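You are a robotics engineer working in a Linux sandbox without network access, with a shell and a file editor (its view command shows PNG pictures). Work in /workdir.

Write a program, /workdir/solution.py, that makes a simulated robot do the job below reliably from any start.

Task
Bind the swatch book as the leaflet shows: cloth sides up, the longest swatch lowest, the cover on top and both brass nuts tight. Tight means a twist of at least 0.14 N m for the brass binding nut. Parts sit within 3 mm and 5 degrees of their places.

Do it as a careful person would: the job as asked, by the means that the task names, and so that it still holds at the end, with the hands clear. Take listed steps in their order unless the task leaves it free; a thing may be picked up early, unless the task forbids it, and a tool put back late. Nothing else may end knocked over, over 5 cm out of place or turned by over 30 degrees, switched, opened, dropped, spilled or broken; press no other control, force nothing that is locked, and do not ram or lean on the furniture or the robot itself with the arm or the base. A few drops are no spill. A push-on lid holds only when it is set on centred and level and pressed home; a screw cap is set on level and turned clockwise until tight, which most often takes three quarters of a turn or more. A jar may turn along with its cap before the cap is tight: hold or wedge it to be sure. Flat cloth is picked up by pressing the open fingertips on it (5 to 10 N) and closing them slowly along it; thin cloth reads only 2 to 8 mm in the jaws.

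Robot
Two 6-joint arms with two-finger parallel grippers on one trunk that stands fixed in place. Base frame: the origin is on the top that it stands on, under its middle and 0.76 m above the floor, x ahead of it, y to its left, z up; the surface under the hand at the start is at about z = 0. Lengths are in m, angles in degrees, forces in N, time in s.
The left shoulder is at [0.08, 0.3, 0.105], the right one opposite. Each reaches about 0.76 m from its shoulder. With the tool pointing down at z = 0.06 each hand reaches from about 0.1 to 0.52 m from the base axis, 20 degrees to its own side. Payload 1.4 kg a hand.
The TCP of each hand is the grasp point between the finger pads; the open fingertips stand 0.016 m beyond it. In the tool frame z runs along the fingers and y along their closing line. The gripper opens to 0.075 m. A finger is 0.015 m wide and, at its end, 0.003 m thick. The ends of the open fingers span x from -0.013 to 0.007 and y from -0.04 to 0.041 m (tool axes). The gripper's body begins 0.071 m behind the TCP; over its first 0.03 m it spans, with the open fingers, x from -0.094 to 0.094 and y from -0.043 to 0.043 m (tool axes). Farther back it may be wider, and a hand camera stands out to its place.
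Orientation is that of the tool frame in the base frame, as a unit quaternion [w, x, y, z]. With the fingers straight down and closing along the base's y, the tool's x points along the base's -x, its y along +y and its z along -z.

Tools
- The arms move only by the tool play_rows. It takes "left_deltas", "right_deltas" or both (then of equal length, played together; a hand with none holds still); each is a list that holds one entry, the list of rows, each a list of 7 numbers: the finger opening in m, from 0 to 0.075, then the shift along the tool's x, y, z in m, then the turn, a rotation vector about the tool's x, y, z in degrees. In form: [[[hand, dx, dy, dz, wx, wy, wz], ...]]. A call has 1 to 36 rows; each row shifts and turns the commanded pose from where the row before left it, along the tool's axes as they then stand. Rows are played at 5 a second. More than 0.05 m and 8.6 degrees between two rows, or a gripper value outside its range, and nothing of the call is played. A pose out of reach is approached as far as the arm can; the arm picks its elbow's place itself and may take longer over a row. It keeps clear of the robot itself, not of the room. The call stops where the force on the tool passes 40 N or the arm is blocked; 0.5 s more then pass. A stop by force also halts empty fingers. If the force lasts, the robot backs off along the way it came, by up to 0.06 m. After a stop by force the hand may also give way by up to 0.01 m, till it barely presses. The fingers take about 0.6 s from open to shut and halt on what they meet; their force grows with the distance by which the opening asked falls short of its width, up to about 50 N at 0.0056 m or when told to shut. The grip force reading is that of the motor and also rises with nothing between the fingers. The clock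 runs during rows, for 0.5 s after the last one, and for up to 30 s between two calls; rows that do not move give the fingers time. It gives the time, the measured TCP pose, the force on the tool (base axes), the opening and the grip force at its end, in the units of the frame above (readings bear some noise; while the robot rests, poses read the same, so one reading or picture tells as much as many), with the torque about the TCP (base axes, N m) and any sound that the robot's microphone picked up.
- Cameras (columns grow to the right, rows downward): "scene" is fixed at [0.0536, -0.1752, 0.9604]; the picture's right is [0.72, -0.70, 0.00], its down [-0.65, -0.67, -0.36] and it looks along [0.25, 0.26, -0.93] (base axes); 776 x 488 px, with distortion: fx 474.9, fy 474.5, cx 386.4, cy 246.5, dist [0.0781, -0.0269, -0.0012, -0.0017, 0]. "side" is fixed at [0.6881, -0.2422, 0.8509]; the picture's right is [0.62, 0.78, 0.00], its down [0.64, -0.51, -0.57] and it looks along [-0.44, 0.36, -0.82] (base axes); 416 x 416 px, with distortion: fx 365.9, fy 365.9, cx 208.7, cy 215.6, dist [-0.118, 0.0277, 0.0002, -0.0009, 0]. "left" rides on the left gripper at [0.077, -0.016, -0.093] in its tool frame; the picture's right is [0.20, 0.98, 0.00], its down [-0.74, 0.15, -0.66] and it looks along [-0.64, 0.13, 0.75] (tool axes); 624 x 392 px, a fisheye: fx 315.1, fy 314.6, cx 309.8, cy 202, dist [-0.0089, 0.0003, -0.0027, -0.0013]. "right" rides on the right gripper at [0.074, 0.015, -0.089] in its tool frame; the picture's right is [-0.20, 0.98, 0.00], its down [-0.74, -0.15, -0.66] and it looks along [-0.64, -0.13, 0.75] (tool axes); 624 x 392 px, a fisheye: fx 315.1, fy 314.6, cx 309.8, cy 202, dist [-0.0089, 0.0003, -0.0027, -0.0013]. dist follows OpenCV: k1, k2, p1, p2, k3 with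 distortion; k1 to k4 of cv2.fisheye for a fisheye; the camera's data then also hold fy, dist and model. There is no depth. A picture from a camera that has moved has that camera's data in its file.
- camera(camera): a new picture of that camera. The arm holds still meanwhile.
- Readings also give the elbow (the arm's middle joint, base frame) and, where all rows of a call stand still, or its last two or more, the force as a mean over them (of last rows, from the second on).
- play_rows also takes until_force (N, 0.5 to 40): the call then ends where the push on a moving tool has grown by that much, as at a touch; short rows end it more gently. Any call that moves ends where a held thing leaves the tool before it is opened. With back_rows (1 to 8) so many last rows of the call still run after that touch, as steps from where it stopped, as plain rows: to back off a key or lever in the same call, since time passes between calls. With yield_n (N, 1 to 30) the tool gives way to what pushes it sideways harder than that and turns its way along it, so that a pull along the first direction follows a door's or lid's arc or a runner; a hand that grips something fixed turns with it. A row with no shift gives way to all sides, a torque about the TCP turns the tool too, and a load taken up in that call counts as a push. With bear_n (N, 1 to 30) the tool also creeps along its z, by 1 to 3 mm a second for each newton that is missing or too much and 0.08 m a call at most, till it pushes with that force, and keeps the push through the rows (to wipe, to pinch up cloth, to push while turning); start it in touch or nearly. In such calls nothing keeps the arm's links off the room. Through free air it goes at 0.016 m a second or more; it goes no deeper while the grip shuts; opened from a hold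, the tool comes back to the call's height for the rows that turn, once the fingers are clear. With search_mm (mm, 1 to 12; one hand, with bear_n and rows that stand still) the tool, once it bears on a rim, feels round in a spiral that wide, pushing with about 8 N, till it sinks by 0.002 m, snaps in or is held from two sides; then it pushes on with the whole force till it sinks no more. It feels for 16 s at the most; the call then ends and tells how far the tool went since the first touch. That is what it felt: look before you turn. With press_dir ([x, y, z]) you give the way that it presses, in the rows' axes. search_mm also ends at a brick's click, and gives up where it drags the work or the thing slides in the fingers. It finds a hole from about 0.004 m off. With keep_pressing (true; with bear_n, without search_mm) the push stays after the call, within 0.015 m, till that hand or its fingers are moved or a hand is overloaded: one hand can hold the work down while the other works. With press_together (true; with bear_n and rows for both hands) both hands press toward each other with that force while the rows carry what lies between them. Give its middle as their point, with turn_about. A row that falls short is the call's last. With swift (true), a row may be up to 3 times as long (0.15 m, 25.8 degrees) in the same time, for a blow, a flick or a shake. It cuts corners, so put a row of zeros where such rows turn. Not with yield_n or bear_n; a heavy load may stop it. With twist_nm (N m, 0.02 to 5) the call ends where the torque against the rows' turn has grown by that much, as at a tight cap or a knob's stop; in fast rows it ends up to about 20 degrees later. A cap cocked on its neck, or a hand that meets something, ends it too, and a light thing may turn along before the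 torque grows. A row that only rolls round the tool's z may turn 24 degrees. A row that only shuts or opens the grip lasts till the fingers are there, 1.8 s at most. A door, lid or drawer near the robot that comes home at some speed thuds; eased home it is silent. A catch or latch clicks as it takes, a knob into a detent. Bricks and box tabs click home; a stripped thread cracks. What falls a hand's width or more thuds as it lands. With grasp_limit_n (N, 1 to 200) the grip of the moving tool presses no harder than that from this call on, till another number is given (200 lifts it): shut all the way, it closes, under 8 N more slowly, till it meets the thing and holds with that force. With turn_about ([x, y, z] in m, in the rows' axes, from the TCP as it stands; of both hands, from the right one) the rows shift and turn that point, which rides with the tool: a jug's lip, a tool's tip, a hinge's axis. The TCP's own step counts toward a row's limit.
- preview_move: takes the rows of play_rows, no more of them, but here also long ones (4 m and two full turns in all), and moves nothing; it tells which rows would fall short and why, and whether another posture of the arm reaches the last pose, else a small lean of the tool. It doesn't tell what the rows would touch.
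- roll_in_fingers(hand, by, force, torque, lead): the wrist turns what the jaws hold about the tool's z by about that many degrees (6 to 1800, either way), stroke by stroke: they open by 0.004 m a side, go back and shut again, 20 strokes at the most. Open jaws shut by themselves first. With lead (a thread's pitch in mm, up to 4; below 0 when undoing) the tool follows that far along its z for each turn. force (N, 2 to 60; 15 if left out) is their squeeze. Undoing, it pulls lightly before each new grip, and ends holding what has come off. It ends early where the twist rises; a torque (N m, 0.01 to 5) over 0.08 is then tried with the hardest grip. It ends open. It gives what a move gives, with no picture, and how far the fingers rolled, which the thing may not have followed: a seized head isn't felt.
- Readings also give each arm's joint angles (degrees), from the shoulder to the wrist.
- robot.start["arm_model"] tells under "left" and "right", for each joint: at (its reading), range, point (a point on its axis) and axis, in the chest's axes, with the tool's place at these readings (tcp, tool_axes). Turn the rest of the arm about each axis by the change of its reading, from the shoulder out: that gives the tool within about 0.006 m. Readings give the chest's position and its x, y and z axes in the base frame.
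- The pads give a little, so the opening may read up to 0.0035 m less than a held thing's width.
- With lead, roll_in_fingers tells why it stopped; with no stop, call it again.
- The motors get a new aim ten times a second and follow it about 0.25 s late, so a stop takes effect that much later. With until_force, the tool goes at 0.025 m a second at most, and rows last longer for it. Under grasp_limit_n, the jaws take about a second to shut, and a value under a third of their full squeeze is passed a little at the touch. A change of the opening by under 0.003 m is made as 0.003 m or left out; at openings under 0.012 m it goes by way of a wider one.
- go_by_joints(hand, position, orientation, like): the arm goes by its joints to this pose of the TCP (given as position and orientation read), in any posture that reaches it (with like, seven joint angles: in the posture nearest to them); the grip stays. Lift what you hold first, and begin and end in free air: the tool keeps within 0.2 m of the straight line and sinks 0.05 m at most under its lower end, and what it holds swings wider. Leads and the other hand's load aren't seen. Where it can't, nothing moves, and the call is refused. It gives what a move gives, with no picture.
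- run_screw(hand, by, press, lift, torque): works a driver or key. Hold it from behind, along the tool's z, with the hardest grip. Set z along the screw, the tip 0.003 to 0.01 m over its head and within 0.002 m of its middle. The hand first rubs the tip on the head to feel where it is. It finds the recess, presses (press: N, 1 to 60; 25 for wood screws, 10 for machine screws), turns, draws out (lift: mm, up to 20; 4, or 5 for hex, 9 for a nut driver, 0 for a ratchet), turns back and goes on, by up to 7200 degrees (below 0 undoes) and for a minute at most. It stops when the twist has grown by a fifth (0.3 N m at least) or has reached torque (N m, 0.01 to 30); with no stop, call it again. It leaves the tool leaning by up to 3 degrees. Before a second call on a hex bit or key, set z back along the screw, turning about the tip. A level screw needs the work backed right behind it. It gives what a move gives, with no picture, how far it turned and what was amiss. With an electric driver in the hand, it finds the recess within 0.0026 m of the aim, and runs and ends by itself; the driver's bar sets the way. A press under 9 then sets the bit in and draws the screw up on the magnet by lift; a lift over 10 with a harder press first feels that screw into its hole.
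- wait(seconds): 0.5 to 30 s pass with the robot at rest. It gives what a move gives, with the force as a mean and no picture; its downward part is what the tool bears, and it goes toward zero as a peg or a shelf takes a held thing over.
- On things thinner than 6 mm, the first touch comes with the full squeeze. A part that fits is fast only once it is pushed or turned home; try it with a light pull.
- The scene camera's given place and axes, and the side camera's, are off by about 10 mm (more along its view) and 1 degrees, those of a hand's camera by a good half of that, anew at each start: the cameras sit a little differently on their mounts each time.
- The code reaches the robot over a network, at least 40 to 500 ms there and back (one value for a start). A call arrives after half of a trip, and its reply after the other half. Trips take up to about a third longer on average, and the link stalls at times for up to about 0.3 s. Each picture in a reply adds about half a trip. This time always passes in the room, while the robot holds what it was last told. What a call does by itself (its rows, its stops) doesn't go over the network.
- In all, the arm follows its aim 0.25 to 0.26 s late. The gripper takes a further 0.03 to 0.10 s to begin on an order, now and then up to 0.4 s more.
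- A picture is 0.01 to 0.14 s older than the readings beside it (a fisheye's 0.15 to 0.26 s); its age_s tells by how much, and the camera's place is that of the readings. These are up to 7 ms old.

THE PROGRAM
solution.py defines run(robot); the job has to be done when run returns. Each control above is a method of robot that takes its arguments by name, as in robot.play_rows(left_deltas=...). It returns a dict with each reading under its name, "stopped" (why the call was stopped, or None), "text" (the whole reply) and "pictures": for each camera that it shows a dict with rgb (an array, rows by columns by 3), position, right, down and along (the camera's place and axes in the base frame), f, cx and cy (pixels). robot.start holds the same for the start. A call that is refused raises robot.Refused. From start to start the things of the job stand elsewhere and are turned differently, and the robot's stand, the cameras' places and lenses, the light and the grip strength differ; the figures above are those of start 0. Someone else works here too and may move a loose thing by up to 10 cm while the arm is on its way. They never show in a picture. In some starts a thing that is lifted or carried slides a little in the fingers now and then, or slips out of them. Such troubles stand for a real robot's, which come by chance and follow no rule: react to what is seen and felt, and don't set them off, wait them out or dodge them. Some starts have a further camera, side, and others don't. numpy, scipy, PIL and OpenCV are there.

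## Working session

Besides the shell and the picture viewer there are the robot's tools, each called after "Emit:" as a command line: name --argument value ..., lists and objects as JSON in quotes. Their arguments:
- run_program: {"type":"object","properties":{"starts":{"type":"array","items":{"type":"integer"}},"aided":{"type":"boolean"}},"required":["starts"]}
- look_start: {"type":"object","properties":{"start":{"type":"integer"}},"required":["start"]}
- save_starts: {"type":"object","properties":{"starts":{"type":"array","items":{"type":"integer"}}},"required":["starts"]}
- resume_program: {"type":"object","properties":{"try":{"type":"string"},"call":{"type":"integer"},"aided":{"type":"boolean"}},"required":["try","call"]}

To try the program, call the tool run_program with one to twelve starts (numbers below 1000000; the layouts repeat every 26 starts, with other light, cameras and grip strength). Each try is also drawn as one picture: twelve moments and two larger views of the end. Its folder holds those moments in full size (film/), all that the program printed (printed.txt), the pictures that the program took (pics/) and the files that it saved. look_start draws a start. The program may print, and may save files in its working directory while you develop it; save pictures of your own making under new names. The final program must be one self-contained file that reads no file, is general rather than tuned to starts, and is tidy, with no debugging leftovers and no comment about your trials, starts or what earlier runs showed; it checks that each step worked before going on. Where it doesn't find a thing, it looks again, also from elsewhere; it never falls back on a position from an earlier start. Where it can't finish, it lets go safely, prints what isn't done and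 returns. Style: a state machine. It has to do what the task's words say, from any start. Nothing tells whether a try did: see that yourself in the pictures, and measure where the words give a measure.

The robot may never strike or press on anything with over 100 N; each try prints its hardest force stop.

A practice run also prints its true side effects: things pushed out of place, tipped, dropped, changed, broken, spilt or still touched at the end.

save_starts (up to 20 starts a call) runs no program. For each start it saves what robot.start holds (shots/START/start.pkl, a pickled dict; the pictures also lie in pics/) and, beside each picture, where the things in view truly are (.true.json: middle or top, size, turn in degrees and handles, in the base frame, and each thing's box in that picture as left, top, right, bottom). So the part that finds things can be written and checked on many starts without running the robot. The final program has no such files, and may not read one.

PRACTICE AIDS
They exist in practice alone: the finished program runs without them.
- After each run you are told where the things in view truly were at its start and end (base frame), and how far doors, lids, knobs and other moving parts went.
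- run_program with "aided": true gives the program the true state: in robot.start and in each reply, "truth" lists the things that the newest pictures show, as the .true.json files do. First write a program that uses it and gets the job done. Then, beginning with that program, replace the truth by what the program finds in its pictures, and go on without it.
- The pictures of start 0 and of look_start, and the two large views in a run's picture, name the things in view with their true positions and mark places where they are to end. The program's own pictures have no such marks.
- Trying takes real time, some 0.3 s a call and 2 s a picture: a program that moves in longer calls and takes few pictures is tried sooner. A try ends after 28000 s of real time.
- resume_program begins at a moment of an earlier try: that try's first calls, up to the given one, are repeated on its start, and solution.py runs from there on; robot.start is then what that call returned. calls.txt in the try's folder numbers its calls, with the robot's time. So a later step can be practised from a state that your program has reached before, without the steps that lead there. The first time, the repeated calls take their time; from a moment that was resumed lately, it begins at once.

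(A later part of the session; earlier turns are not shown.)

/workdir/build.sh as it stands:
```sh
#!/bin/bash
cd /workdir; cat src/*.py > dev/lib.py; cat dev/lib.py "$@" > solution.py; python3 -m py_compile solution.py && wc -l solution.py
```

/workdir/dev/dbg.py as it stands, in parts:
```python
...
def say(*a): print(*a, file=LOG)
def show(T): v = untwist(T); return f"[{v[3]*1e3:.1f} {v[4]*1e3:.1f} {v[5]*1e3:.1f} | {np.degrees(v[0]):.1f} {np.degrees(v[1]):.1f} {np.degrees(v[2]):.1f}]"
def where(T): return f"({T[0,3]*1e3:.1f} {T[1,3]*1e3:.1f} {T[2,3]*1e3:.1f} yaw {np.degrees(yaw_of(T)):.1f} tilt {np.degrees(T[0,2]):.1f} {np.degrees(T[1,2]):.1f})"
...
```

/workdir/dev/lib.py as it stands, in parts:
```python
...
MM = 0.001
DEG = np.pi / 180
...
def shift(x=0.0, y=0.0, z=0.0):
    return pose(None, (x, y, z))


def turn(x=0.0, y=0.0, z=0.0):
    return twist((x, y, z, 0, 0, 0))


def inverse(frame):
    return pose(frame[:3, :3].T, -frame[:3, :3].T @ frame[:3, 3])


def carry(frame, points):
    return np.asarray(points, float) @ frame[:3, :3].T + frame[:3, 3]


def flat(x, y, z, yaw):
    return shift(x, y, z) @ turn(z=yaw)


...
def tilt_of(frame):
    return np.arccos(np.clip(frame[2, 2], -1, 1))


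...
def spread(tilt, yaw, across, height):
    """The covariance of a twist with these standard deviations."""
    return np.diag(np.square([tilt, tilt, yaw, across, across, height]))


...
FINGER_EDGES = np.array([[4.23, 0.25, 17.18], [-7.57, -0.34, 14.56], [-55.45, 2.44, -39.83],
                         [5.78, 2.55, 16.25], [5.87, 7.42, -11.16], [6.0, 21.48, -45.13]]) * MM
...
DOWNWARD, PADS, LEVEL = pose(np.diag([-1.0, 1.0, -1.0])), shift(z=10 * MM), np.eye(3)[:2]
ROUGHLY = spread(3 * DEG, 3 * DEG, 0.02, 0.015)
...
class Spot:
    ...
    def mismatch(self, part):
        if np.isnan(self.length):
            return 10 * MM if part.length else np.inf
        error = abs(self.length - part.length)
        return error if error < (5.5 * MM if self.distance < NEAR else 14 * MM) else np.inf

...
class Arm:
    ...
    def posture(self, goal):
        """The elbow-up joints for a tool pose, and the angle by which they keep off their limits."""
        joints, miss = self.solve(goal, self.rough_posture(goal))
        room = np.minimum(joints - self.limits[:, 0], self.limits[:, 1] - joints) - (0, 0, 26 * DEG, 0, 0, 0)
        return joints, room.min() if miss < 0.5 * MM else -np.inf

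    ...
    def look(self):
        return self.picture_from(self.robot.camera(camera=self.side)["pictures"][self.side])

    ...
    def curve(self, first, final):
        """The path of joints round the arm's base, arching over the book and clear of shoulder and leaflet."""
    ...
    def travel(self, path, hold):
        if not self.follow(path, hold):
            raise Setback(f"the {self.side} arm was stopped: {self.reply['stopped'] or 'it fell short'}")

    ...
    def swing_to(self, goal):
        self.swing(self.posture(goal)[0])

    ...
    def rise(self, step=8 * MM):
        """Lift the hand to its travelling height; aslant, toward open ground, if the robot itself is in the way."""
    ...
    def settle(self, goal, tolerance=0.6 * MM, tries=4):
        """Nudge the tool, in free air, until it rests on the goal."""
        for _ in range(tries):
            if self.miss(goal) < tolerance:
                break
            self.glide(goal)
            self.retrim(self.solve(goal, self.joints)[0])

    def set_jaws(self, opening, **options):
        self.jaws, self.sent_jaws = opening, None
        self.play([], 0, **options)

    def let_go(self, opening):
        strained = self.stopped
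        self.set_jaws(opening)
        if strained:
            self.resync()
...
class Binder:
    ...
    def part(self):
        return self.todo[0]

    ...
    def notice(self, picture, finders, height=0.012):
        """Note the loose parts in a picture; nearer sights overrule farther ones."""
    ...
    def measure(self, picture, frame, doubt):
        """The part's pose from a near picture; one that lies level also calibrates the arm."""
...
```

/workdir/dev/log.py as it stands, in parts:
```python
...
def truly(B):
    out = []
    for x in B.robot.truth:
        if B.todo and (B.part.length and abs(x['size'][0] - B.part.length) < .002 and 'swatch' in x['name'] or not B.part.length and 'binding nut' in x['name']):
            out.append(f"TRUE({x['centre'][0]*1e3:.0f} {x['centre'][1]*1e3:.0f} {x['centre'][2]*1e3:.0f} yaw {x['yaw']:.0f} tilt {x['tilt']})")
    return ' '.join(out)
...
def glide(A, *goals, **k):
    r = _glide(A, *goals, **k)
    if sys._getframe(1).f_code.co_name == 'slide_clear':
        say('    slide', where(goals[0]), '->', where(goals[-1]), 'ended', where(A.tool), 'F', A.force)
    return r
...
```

```bash
cd /workdir && cat > /tmp/tail_x.py <<'EOF'
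RESUME='/workdir/runs/036_start32/cp/161.pkl'
def true_plate(B):
    p=B.arm.look()
    x=[x for x in B.robot.truth if abs(x['size'][0]-B.part.length)<.002 and 'swatch' in x['name']][0]
    say('   ', truly(B)); return p,x
def hook(pitch,depth):
    return flat(0,-1.5*MM,-depth,np.pi/2)@DOWNWARD@turn(y=pitch*DEG)@shift(*-FINGER_EDGES[0]*(1,0,1))
def experiments(B):
    arm=B.arm; arm.let_go(.075); arm.rise(); part=B.part
    try:
        arm.swing_to(flat(.30,.11,.10,0)@DOWNWARD)
        p,x=true_plate(B); B.spots=[]
        s=[s for s in B.notice(p,[find_plates]) if s.mismatch(part)<.008][0]
        frame=B.measure(p,s.frame,ROUGHLY)
        for pitch in (-30,30): say(pitch,where(frame@hook(pitch,.003)))
        pitch=min((-30,30),key=lambda q:tilt_of(frame@hook(q,0)@DOWNWARD)); grip=hook(pitch,.0045)
        arm.jaws=.045
        arm.travel(arm.curve(arm.joints,arm.posture(shift(z=.035)@frame@grip)[0])+[arm.posture(shift(z=.018)@frame@grip)[0]],2)
        frame=B.measure(arm.look(),frame,spread(DEG, DEG, 4 * MM, 2 * MM))
        arm.glide(shift(z=.008)@frame@grip,step=.004); arm.settle(shift(z=.007)@frame@grip)
        arm.glide(frame@grip,step=.002); say('down',show(inverse(frame@grip)@arm.tool),arm.force,arm.opening); true_plate(B)
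        arm.set_jaws(0.0,grasp_limit_n=25); say('shut',show(inverse(frame@grip)@arm.tool),arm.force,arm.opening); true_plate(B)
        arm.glide(shift(z=.01)@arm.tool,shift(.01,0,.06)@arm.tool,step=.01); say('lifted',arm.opening); true_plate(B)
        arm.swing_to(flat(.2,.2,.11,0)@DOWNWARD); say('carried',arm.opening); true_plate(B)
    except Setback as e: say('END',e)
    B.steps=1000; B.todo=[]; return B.finish
experiments.__name__='recover'; Binder.recover=experiments
Binder.finish=lambda B:None
EOF
./build.sh dev/dbg.py dev/log.py /tmp/tail_x.py; python3 - <<'EOF'
exec(open('/workdir/dev/off.py').read())
def hook(pitch,depth):
    return flat(0,-1.5*MM,-depth,np.pi/2)@DOWNWARD@turn(y=pitch*DEG)@shift(*-FINGER_EDGES[0]*(1,0,1))
frame=flat(.33,.114,.018,-np.pi/2)@turn(x=-30*DEG)
for p in (-30,30):
    print(p,where(frame@hook(p,.003)),(frame@hook(p,.003))[:3,0].round(2),carry(hook(p,.003),FINGER_EDGES[:2])*1e3)
EOF
```

```text
1982 solution.py
-30 (331.4 114.0 33.3 yaw -180.0 tilt -0.0 -0.0) [-1. -0. -0.] [[-0.25 -1.5  -3.  ]
 [ 0.34  7.41  5.17]]
30 (344.2 114.0 21.1 yaw 180.0 tilt -49.6 -0.0) [-0.5   0.    0.87] [[-0.25 -1.5  -3.  ]
 [ 0.34 10.03 -6.63]]
```

Emit:
resume_program --try "036_start32" --call 161 --aided true

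```text
start 32: the program crashed; ended at 334 s after 4 calls; force stops 0; side effects: none; picture: runs/039_start32/film.png
truly, at the start (base frame, m): blue canvas swatch middle [0.37, -0.21, 0.015], turned -109.0 degrees; beige canvas swatch middle [0.193, 0.281, 0.015], turned -68.0 degrees; green canvas swatch middle [0.429, 0.377, 0.015], turned -68.0 degrees; yellow canvas swatch middle [0.209, -0.155, 0.015], turned -109.0 degrees; red canvas swatch middle [0.272, 0.313, 0.015], turned -68.0 degrees; grey canvas swatch middle [0.451, -0.237, 0.015], turned -109.0 degrees; teal canvas swatch middle [0.29, -0.182, 0.015], turned -109.0 degrees; orange canvas swatch middle [0.35, 0.345, 0.015], turned -68.0 degrees; swatch book cover middle [0.415, 0.027, 0.015], turned -84.0 degrees; brass binding nut middle [0.132, 0.077, 0.007], turned 136.0 degrees; brass binding nut middle [0.378, 0.181, 0.007], turned -71.0 degrees; swatch rest middle [0.311, 0.329, 0.007], turned -68.0 degrees; rain hood middle [0.36, -0.4, 0.016], turned 0.0 degrees; swatch rest middle [0.33, -0.196, 0.007], turned -109.0 degrees; cracked louver middle [0.23, -0.41, 0.017], turned 0.0 degrees; knurled hood nut middle [0.5, -0.49, 0.012], turned 0.0 degrees
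truly, at the end (base frame, m): blue canvas swatch middle [0.281, 0.063, 0.013], turned -90.0 degrees; beige canvas swatch middle [0.28, 0.069, 0.017], turned -90.0 degrees; green canvas swatch middle [0.28, 0.074, 0.021], turned -90.0 degrees; yellow canvas swatch middle [0.28, 0.08, 0.025], turned -90.0 degrees; red canvas swatch middle [0.327, 0.086, 0.017], turned -90.0 degrees; grey canvas swatch middle [0.451, -0.238, 0.015], turned -109.0 degrees; teal canvas swatch middle [0.29, -0.183, 0.015], turned -109.0 degrees; orange canvas swatch middle [0.35, 0.345, 0.015], turned -68.0 degrees; swatch book cover middle [0.415, 0.027, 0.015], turned -84.0 degrees; brass binding nut middle [0.132, 0.077, 0.007], turned 136.0 degrees; brass binding nut middle [0.378, 0.181, 0.007], turned -71.0 degrees; swatch book back middle [0.28, 0.061, 0.031], turned -90.0 degrees; swatch rest middle [0.415, 0.027, 0.007], turned -84.0 degrees; cracked louver middle [0.23, -0.41, 0.017], turned 0.0 degrees; swatch rest middle [0.311, 0.329, 0.007], turned -68.0 degrees; scrap tray middle [0.215, -0.56, 0.014], turned 0.0 degrees
Traceback (most recent call last):
  File "solution.py", line 1947, in run
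    B.run(); say('END', B.robot.t, B.robot.n, 'previews', B.robot._p, 'todo', len(B.todo))
    ~~~~~^^
  File "solution.py", line 1162, in run
    state = state()
  File "solution.py", line 1967, in experiments
    s=[s for s in B.notice(p,[find_plates]) if s.mismatch(part)<.008][0]
      ~~~~~~~~~~~~~~~~~~~~~~~~~~~~~~~~~~~~~~~~~~~~~~~~~~~~~~~~~~~~~~~^^^
IndexError: list index out of range
```

```bash
cd /workdir; cut -c1-200 $(ls -d runs/* | tail -1)/log.txt
```

```text
    TRUE(327 86 17 yaw -90 tilt 34)
    seen 97@(347,359,17,-68) 122@(318,113,32,-91)
```

```bash
cd /workdir && ls src dev && wc -l src/*.py && diff -r src dev/src_036 | head -300
```

```text
dev:
bank
bank.py
base.py
cal1.py
cal2.py
cal3.pkl
cal3.py
coll.py
cover.py
dbg.py
ed.py
exp_1.py
exp_2.py
exp_3.py
exp_4.py
exp_5.py
exp_head.py
faces
faces.py
fb.py
fing.py
fit0.py
fr.py
geo.py
lenient.py
lib.py
log.py
mock.py
mont.py
mount.py
moves.py
off.py
plan0.py
plan1.py
reach.py
src_029
src_031
src_036
strip.py
sv.py
t1.py
t10.py
t11.py
t12.py
t13.py
t14.py
t15.py
t16.py
t17.py
t18.py
t19.py
t2.py
t20.py
t21.py
t22.py
t23.py
t24.py
t25.py
t26.py
t27.py
t28.py
t29.py
t3.py
t30.py
t31.py
t32.py
t33.py
t34.py
t35.py
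t36.py
t37.py
t38.py
t3b.py
t4.py
t40.py
t41.py
t42.py
t43.py
t44.py
t45.py
t46.py
t47.py
t48.py
t5.py
t50.py
t51.py
t52.py
t53.py
t54.py
t55.py
t56.py
t57.py
t58.py
t5b.py
t6.py
t7.py
t8.py
t9.py

src:
a_head.py
b_picture.py
c_find.py
d_arm.py
e_parts.py
f_binder.py
  230 src/a_head.py
  160 src/b_picture.py
  207 src/c_find.py
  380 src/d_arm.py
  151 src/e_parts.py
  712 src/f_binder.py
 1840 total
diff -r src/c_find.py dev/src_036/c_find.py
5,6c5,6
< class PlaneView:
<     """A picture spread out on a plane, as maps of edge strength for twelve directions."""
---
> class LevelView:
>     """A picture spread out on a level plane, as maps of edge strength for twelve directions."""
9,10c9,10
<     def __init__(self, picture, plane):
<         self.plane = plane
---
>     def __init__(self, picture, height):
>         self.height = height
12,13c12,13
<         grid = np.stack(np.broadcast_arrays(xs[:, None], ys[None, :], 0), -1)
<         pixels = picture.project(carry(inverse(picture.eye) @ plane, grid))
---
>         grid = np.stack(np.broadcast_arrays(xs[:, None], ys[None, :], height), -1)
>         pixels = picture.project(carry(inverse(picture.eye), grid))
43c43
<         best, best_yaw = np.zeros((2, self.rows, self.columns))
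---
>         best, best_yaw = np.zeros((2, self.rows, self.columns), np.float32)
51c51
<         return [self.plane @ flat(*(self.corner + self.CELL * np.array(peak)), 0, best_yaw[peak]) for peak in peaks]
---
>         return [flat(*(self.corner + self.CELL * np.array(peak)), self.height, float(best_yaw[peak])) for peak in peaks]
160,161c160,161
<     for plane in (shift(z=-0.012), shift(z=0.009), shift(z=0.03)):
<         for frame, yaw in product(PlaneView(picture, plane).search(runs, np.arange(0, 180, 3) * DEG, 2), (0, np.pi)):
---
>     for height in (-0.012, 0.009, 0.03):
>         for frame, yaw in product(LevelView(picture, height).search(runs, np.arange(0, 180, 3) * DEG, 2), (0, np.pi)):
172c172
< def find_plates(picture, plane):
---
> def find_plates(picture, height):
175c175
<     for frame in PlaneView(picture, plane).search(runs, np.arange(0, 360, 3) * DEG, 14):
---
>     for frame in LevelView(picture, height).search(runs, np.arange(0, 360, 3) * DEG, 14):
193c193
< def find_nuts(picture, plane):
---
> def find_nuts(picture, height):
195c195
<     for frame in PlaneView(picture, plane).search([*np.split(rim, 3), bore], [0], 8):
---
>     for frame in LevelView(picture, height).search([*np.split(rim, 3), bore], [0], 8):
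diff -r src/e_parts.py dev/src_036/e_parts.py
34c34
<     levels, level_doubt, slopes = (THICKNESS, REST_TOP + THICKNESS), 4.5 * MM, (15, 30, 45)
---
>     levels, level_doubt = (THICKNESS, REST_TOP + THICKNESS), 4.5 * MM
49,50c49
<         lower_side = carry(frame, [(self.middle, side * WIDTH / 2, 0) for side in (-1, 1)])[:, 2].min()
<         deep = np.clip(lower_side + 0.5 * MM, THICKNESS, THICKNESS + 3 * MM)
---
>         deep = min(THICKNESS + 3 * MM, (frame @ shift(self.middle))[2, 3] + 0.5 * MM)
67c66
<     levels, level_doubt, slopes = (stack_top(len(LENGTHS)) + NUT_HEIGHT, NUT_HEIGHT), 9 * MM, ()
---
>     levels, level_doubt = (stack_top(len(LENGTHS)) + NUT_HEIGHT, NUT_HEIGHT), 9 * MM
141d139
<     leans: bool = False
diff -r src/f_binder.py dev/src_036/f_binder.py
79,80c79,80
<         """Whether a sight is that of the book itself: if so, the line of sight passes close by its place there."""
<         yaw, margin = yaw_of(spot.frame) - yaw_of(self.book()), 8 * MM + 0.025 * spot.distance
---
>         """Whether a sight is that of the book itself."""
>         yaw = yaw_of(spot.frame) - yaw_of(self.book())
83,84c83,84
<         elif spot.distance < NEAR and spot.mismatch(self.part) < 6 * MM and np.cos(yaw) > -0.98:
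<             places, margin = [self.book() @ shift(z=stack_top(self.layers + 0.5))], 6 * MM
---
>         elif spot.distance < NEAR and spot.mismatch(self.part) < 4 * MM and np.cos(yaw) > -0.98:
>             return apart(spot.frame, self.book()) < 5 * MM
90,102c90,91
<         return any(np.linalg.norm(np.cross(ray, (place - eye)[:3, 3])) < margin
<                    and (spot.distance > NEAR or spot.frame[2, 3] < place[2, 3] + 25 * MM) for place in places)
< 
<     def planes(self, eye, height):
<         """Where to search: at this height, and after a setback also on the book and, from near by, leaning on it."""
<         top = stack_top(self.layers) + self.part.height
<         yield shift(z=height)
<         if self.setbacks:
<             yield shift(z=top)
<         if self.setbacks and np.linalg.norm((self.book() - eye)[:3, 3]) < NEAR:
<             for side, slope in product((-1, 1), self.part.slopes):
<                 edge = self.book() @ shift(0, side * WIDTH / 2, top)
<                 yield edge @ turn(x=-side * slope * DEG) @ inverse(levelled(edge, 0))
---
>         return any(np.linalg.norm(np.cross(ray, (place - eye)[:3, 3])) < 8 * MM + 0.025 * spot.distance
>                    and (spot.distance > NEAR or spot.frame[2, 3] < place[2, 3] + 20 * MM) for place in places)
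105,107c94,96
<         """Note the loose parts in a picture; nearer sights overrule farther ones."""
<         seen, planes = [], self.planes(picture.eye, height)
<         for spot in chain(*(find(picture, plane) for find, plane in product(finders, planes))):
---
>         """Note the loose parts in a picture, after a setback also on the book; nearer sights overrule farther ones."""
>         seen, heights = [], [height] + [stack_top(self.layers) + self.part.height] * (self.setbacks > 0)
>         for spot in chain(*(find(picture, height) for find, height in product(finders, heights))):
259,262d247
<     def laid_level(self, frame):
<         middle = frame @ shift(self.part.middle)
<         return levelled(middle, middle[2, 3]) @ shift(-self.part.middle)
< 
264c249
<         """The best plan that works; at a pinch, one that only gets the part to another place, or that ignores its lean."""
---
>         """The best plan that works; at a pinch, one that only gets the part to another place."""
271,272d255
<         if not detours and tilt_of(frame) > 5 * DEG:
<             return replace(self.plan_for(self.laid_level(frame), kept), leans=True)
395c378
<         """Whether the part is a plate that leans too far, or lies low with too little room for a finger beside it."""
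---
>         """Whether the part is a plate that lies low, with too little room for a finger beside it."""
397c380
<         fingers = carry(plan.tool, list(product((-8 * MM, 6 * MM), (-35 * MM, 35 * MM), [FINGERTIP])))
---
>         fingers = carry(plan.tool, list(product((-8 * MM, 6 * MM), (-39 * MM, 39 * MM), [FINGERTIP])))
399,401c382,383
<         is_low = (plan.frame @ shift(part.middle))[2, 3] < REST_TOP + MM
<         is_cramped = self.room(plan.frame).around(fingers) < 5 * MM * (1 + failures)
<         return isinstance(part, Plate) and (plan.leans or is_low and is_cramped)
---
>         return (isinstance(part, Plate) and (plan.frame @ shift(part.middle))[2, 3] < REST_TOP + MM
>                 and self.room(plan.frame).around(fingers) < 5 * MM * (1 + failures))
405c387
<         arm, part, frame = self.arm, self.part, self.laid_level(self.plan.frame)
---
>         arm, part, plan = self.arm, self.part, self.plan
407,408c389,390
<         room, tool = self.room(frame), frame @ self.plan.grip
<         tool = shift(z=frame[2, 3] - 6 * MM - fingertip_height(tool)) @ tool
---
>         top, room = (plan.frame @ shift(part.middle))[2, 3], self.room(plan.frame)
>         tool = shift(z=top - 6 * MM - fingertip_height(plan.tool)) @ plan.tool
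411c393
<             halfway, there = (carry(blend(np.eye(4), move, share) @ frame, part.footprint) for share in (0.5, 1))
---
>             halfway, there = (carry(blend(np.eye(4), move, share) @ plan.frame, part.footprint) for share in (0.5, 1))
414,415c396,397
<         ways = np.vstack([arc((0, 0, THICKNESS - frame[2, 3]), way, 16) for way in (0.02, 0.035, 0.05)])
<         moves = (move for move in sorted((shift(*way[:3]) for way in ways), key=roominess, reverse=True)
---
>         moves = [shift(*point[:3]) for way in (0.02, 0.035, 0.05) for point in arc((0, 0, THICKNESS - top), way, 16)]
>         moves = (move for move in sorted(moves, key=roominess, reverse=True)
419,420c401,402
<         arm.jaws = 12 * MM
<         arm.travel(arm.curve(arm.joints, arm.posture(shift(z=0.045) @ tool)[0]), 2)
---
>         arm.jaws = 20 * MM
>         arm.travel(arm.curve(arm.joints, arm.posture(shift(z=0.035) @ tool)[0]), 2)
423,424c405,406
<         self.forget(frame)
<         self.spots.append(Spot(part.length, move @ frame, 0.2))
---
>         self.forget(plan.frame)
>         self.spots.append(Spot(part.length, levelled(move @ plan.frame, THICKNESS), 0.2))
432,434c414
<         if self.setbacks and isinstance(part, Plate):
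<             arm.jaws = part.width + 9 * MM
<         arm.glide(frame @ shift(z=0.012) @ plan.grip, frame @ plan.grip, step=4 * MM)
---
>         arm.glide(shift(z=0.012) @ frame @ plan.grip, frame @ plan.grip, step=4 * MM)
```

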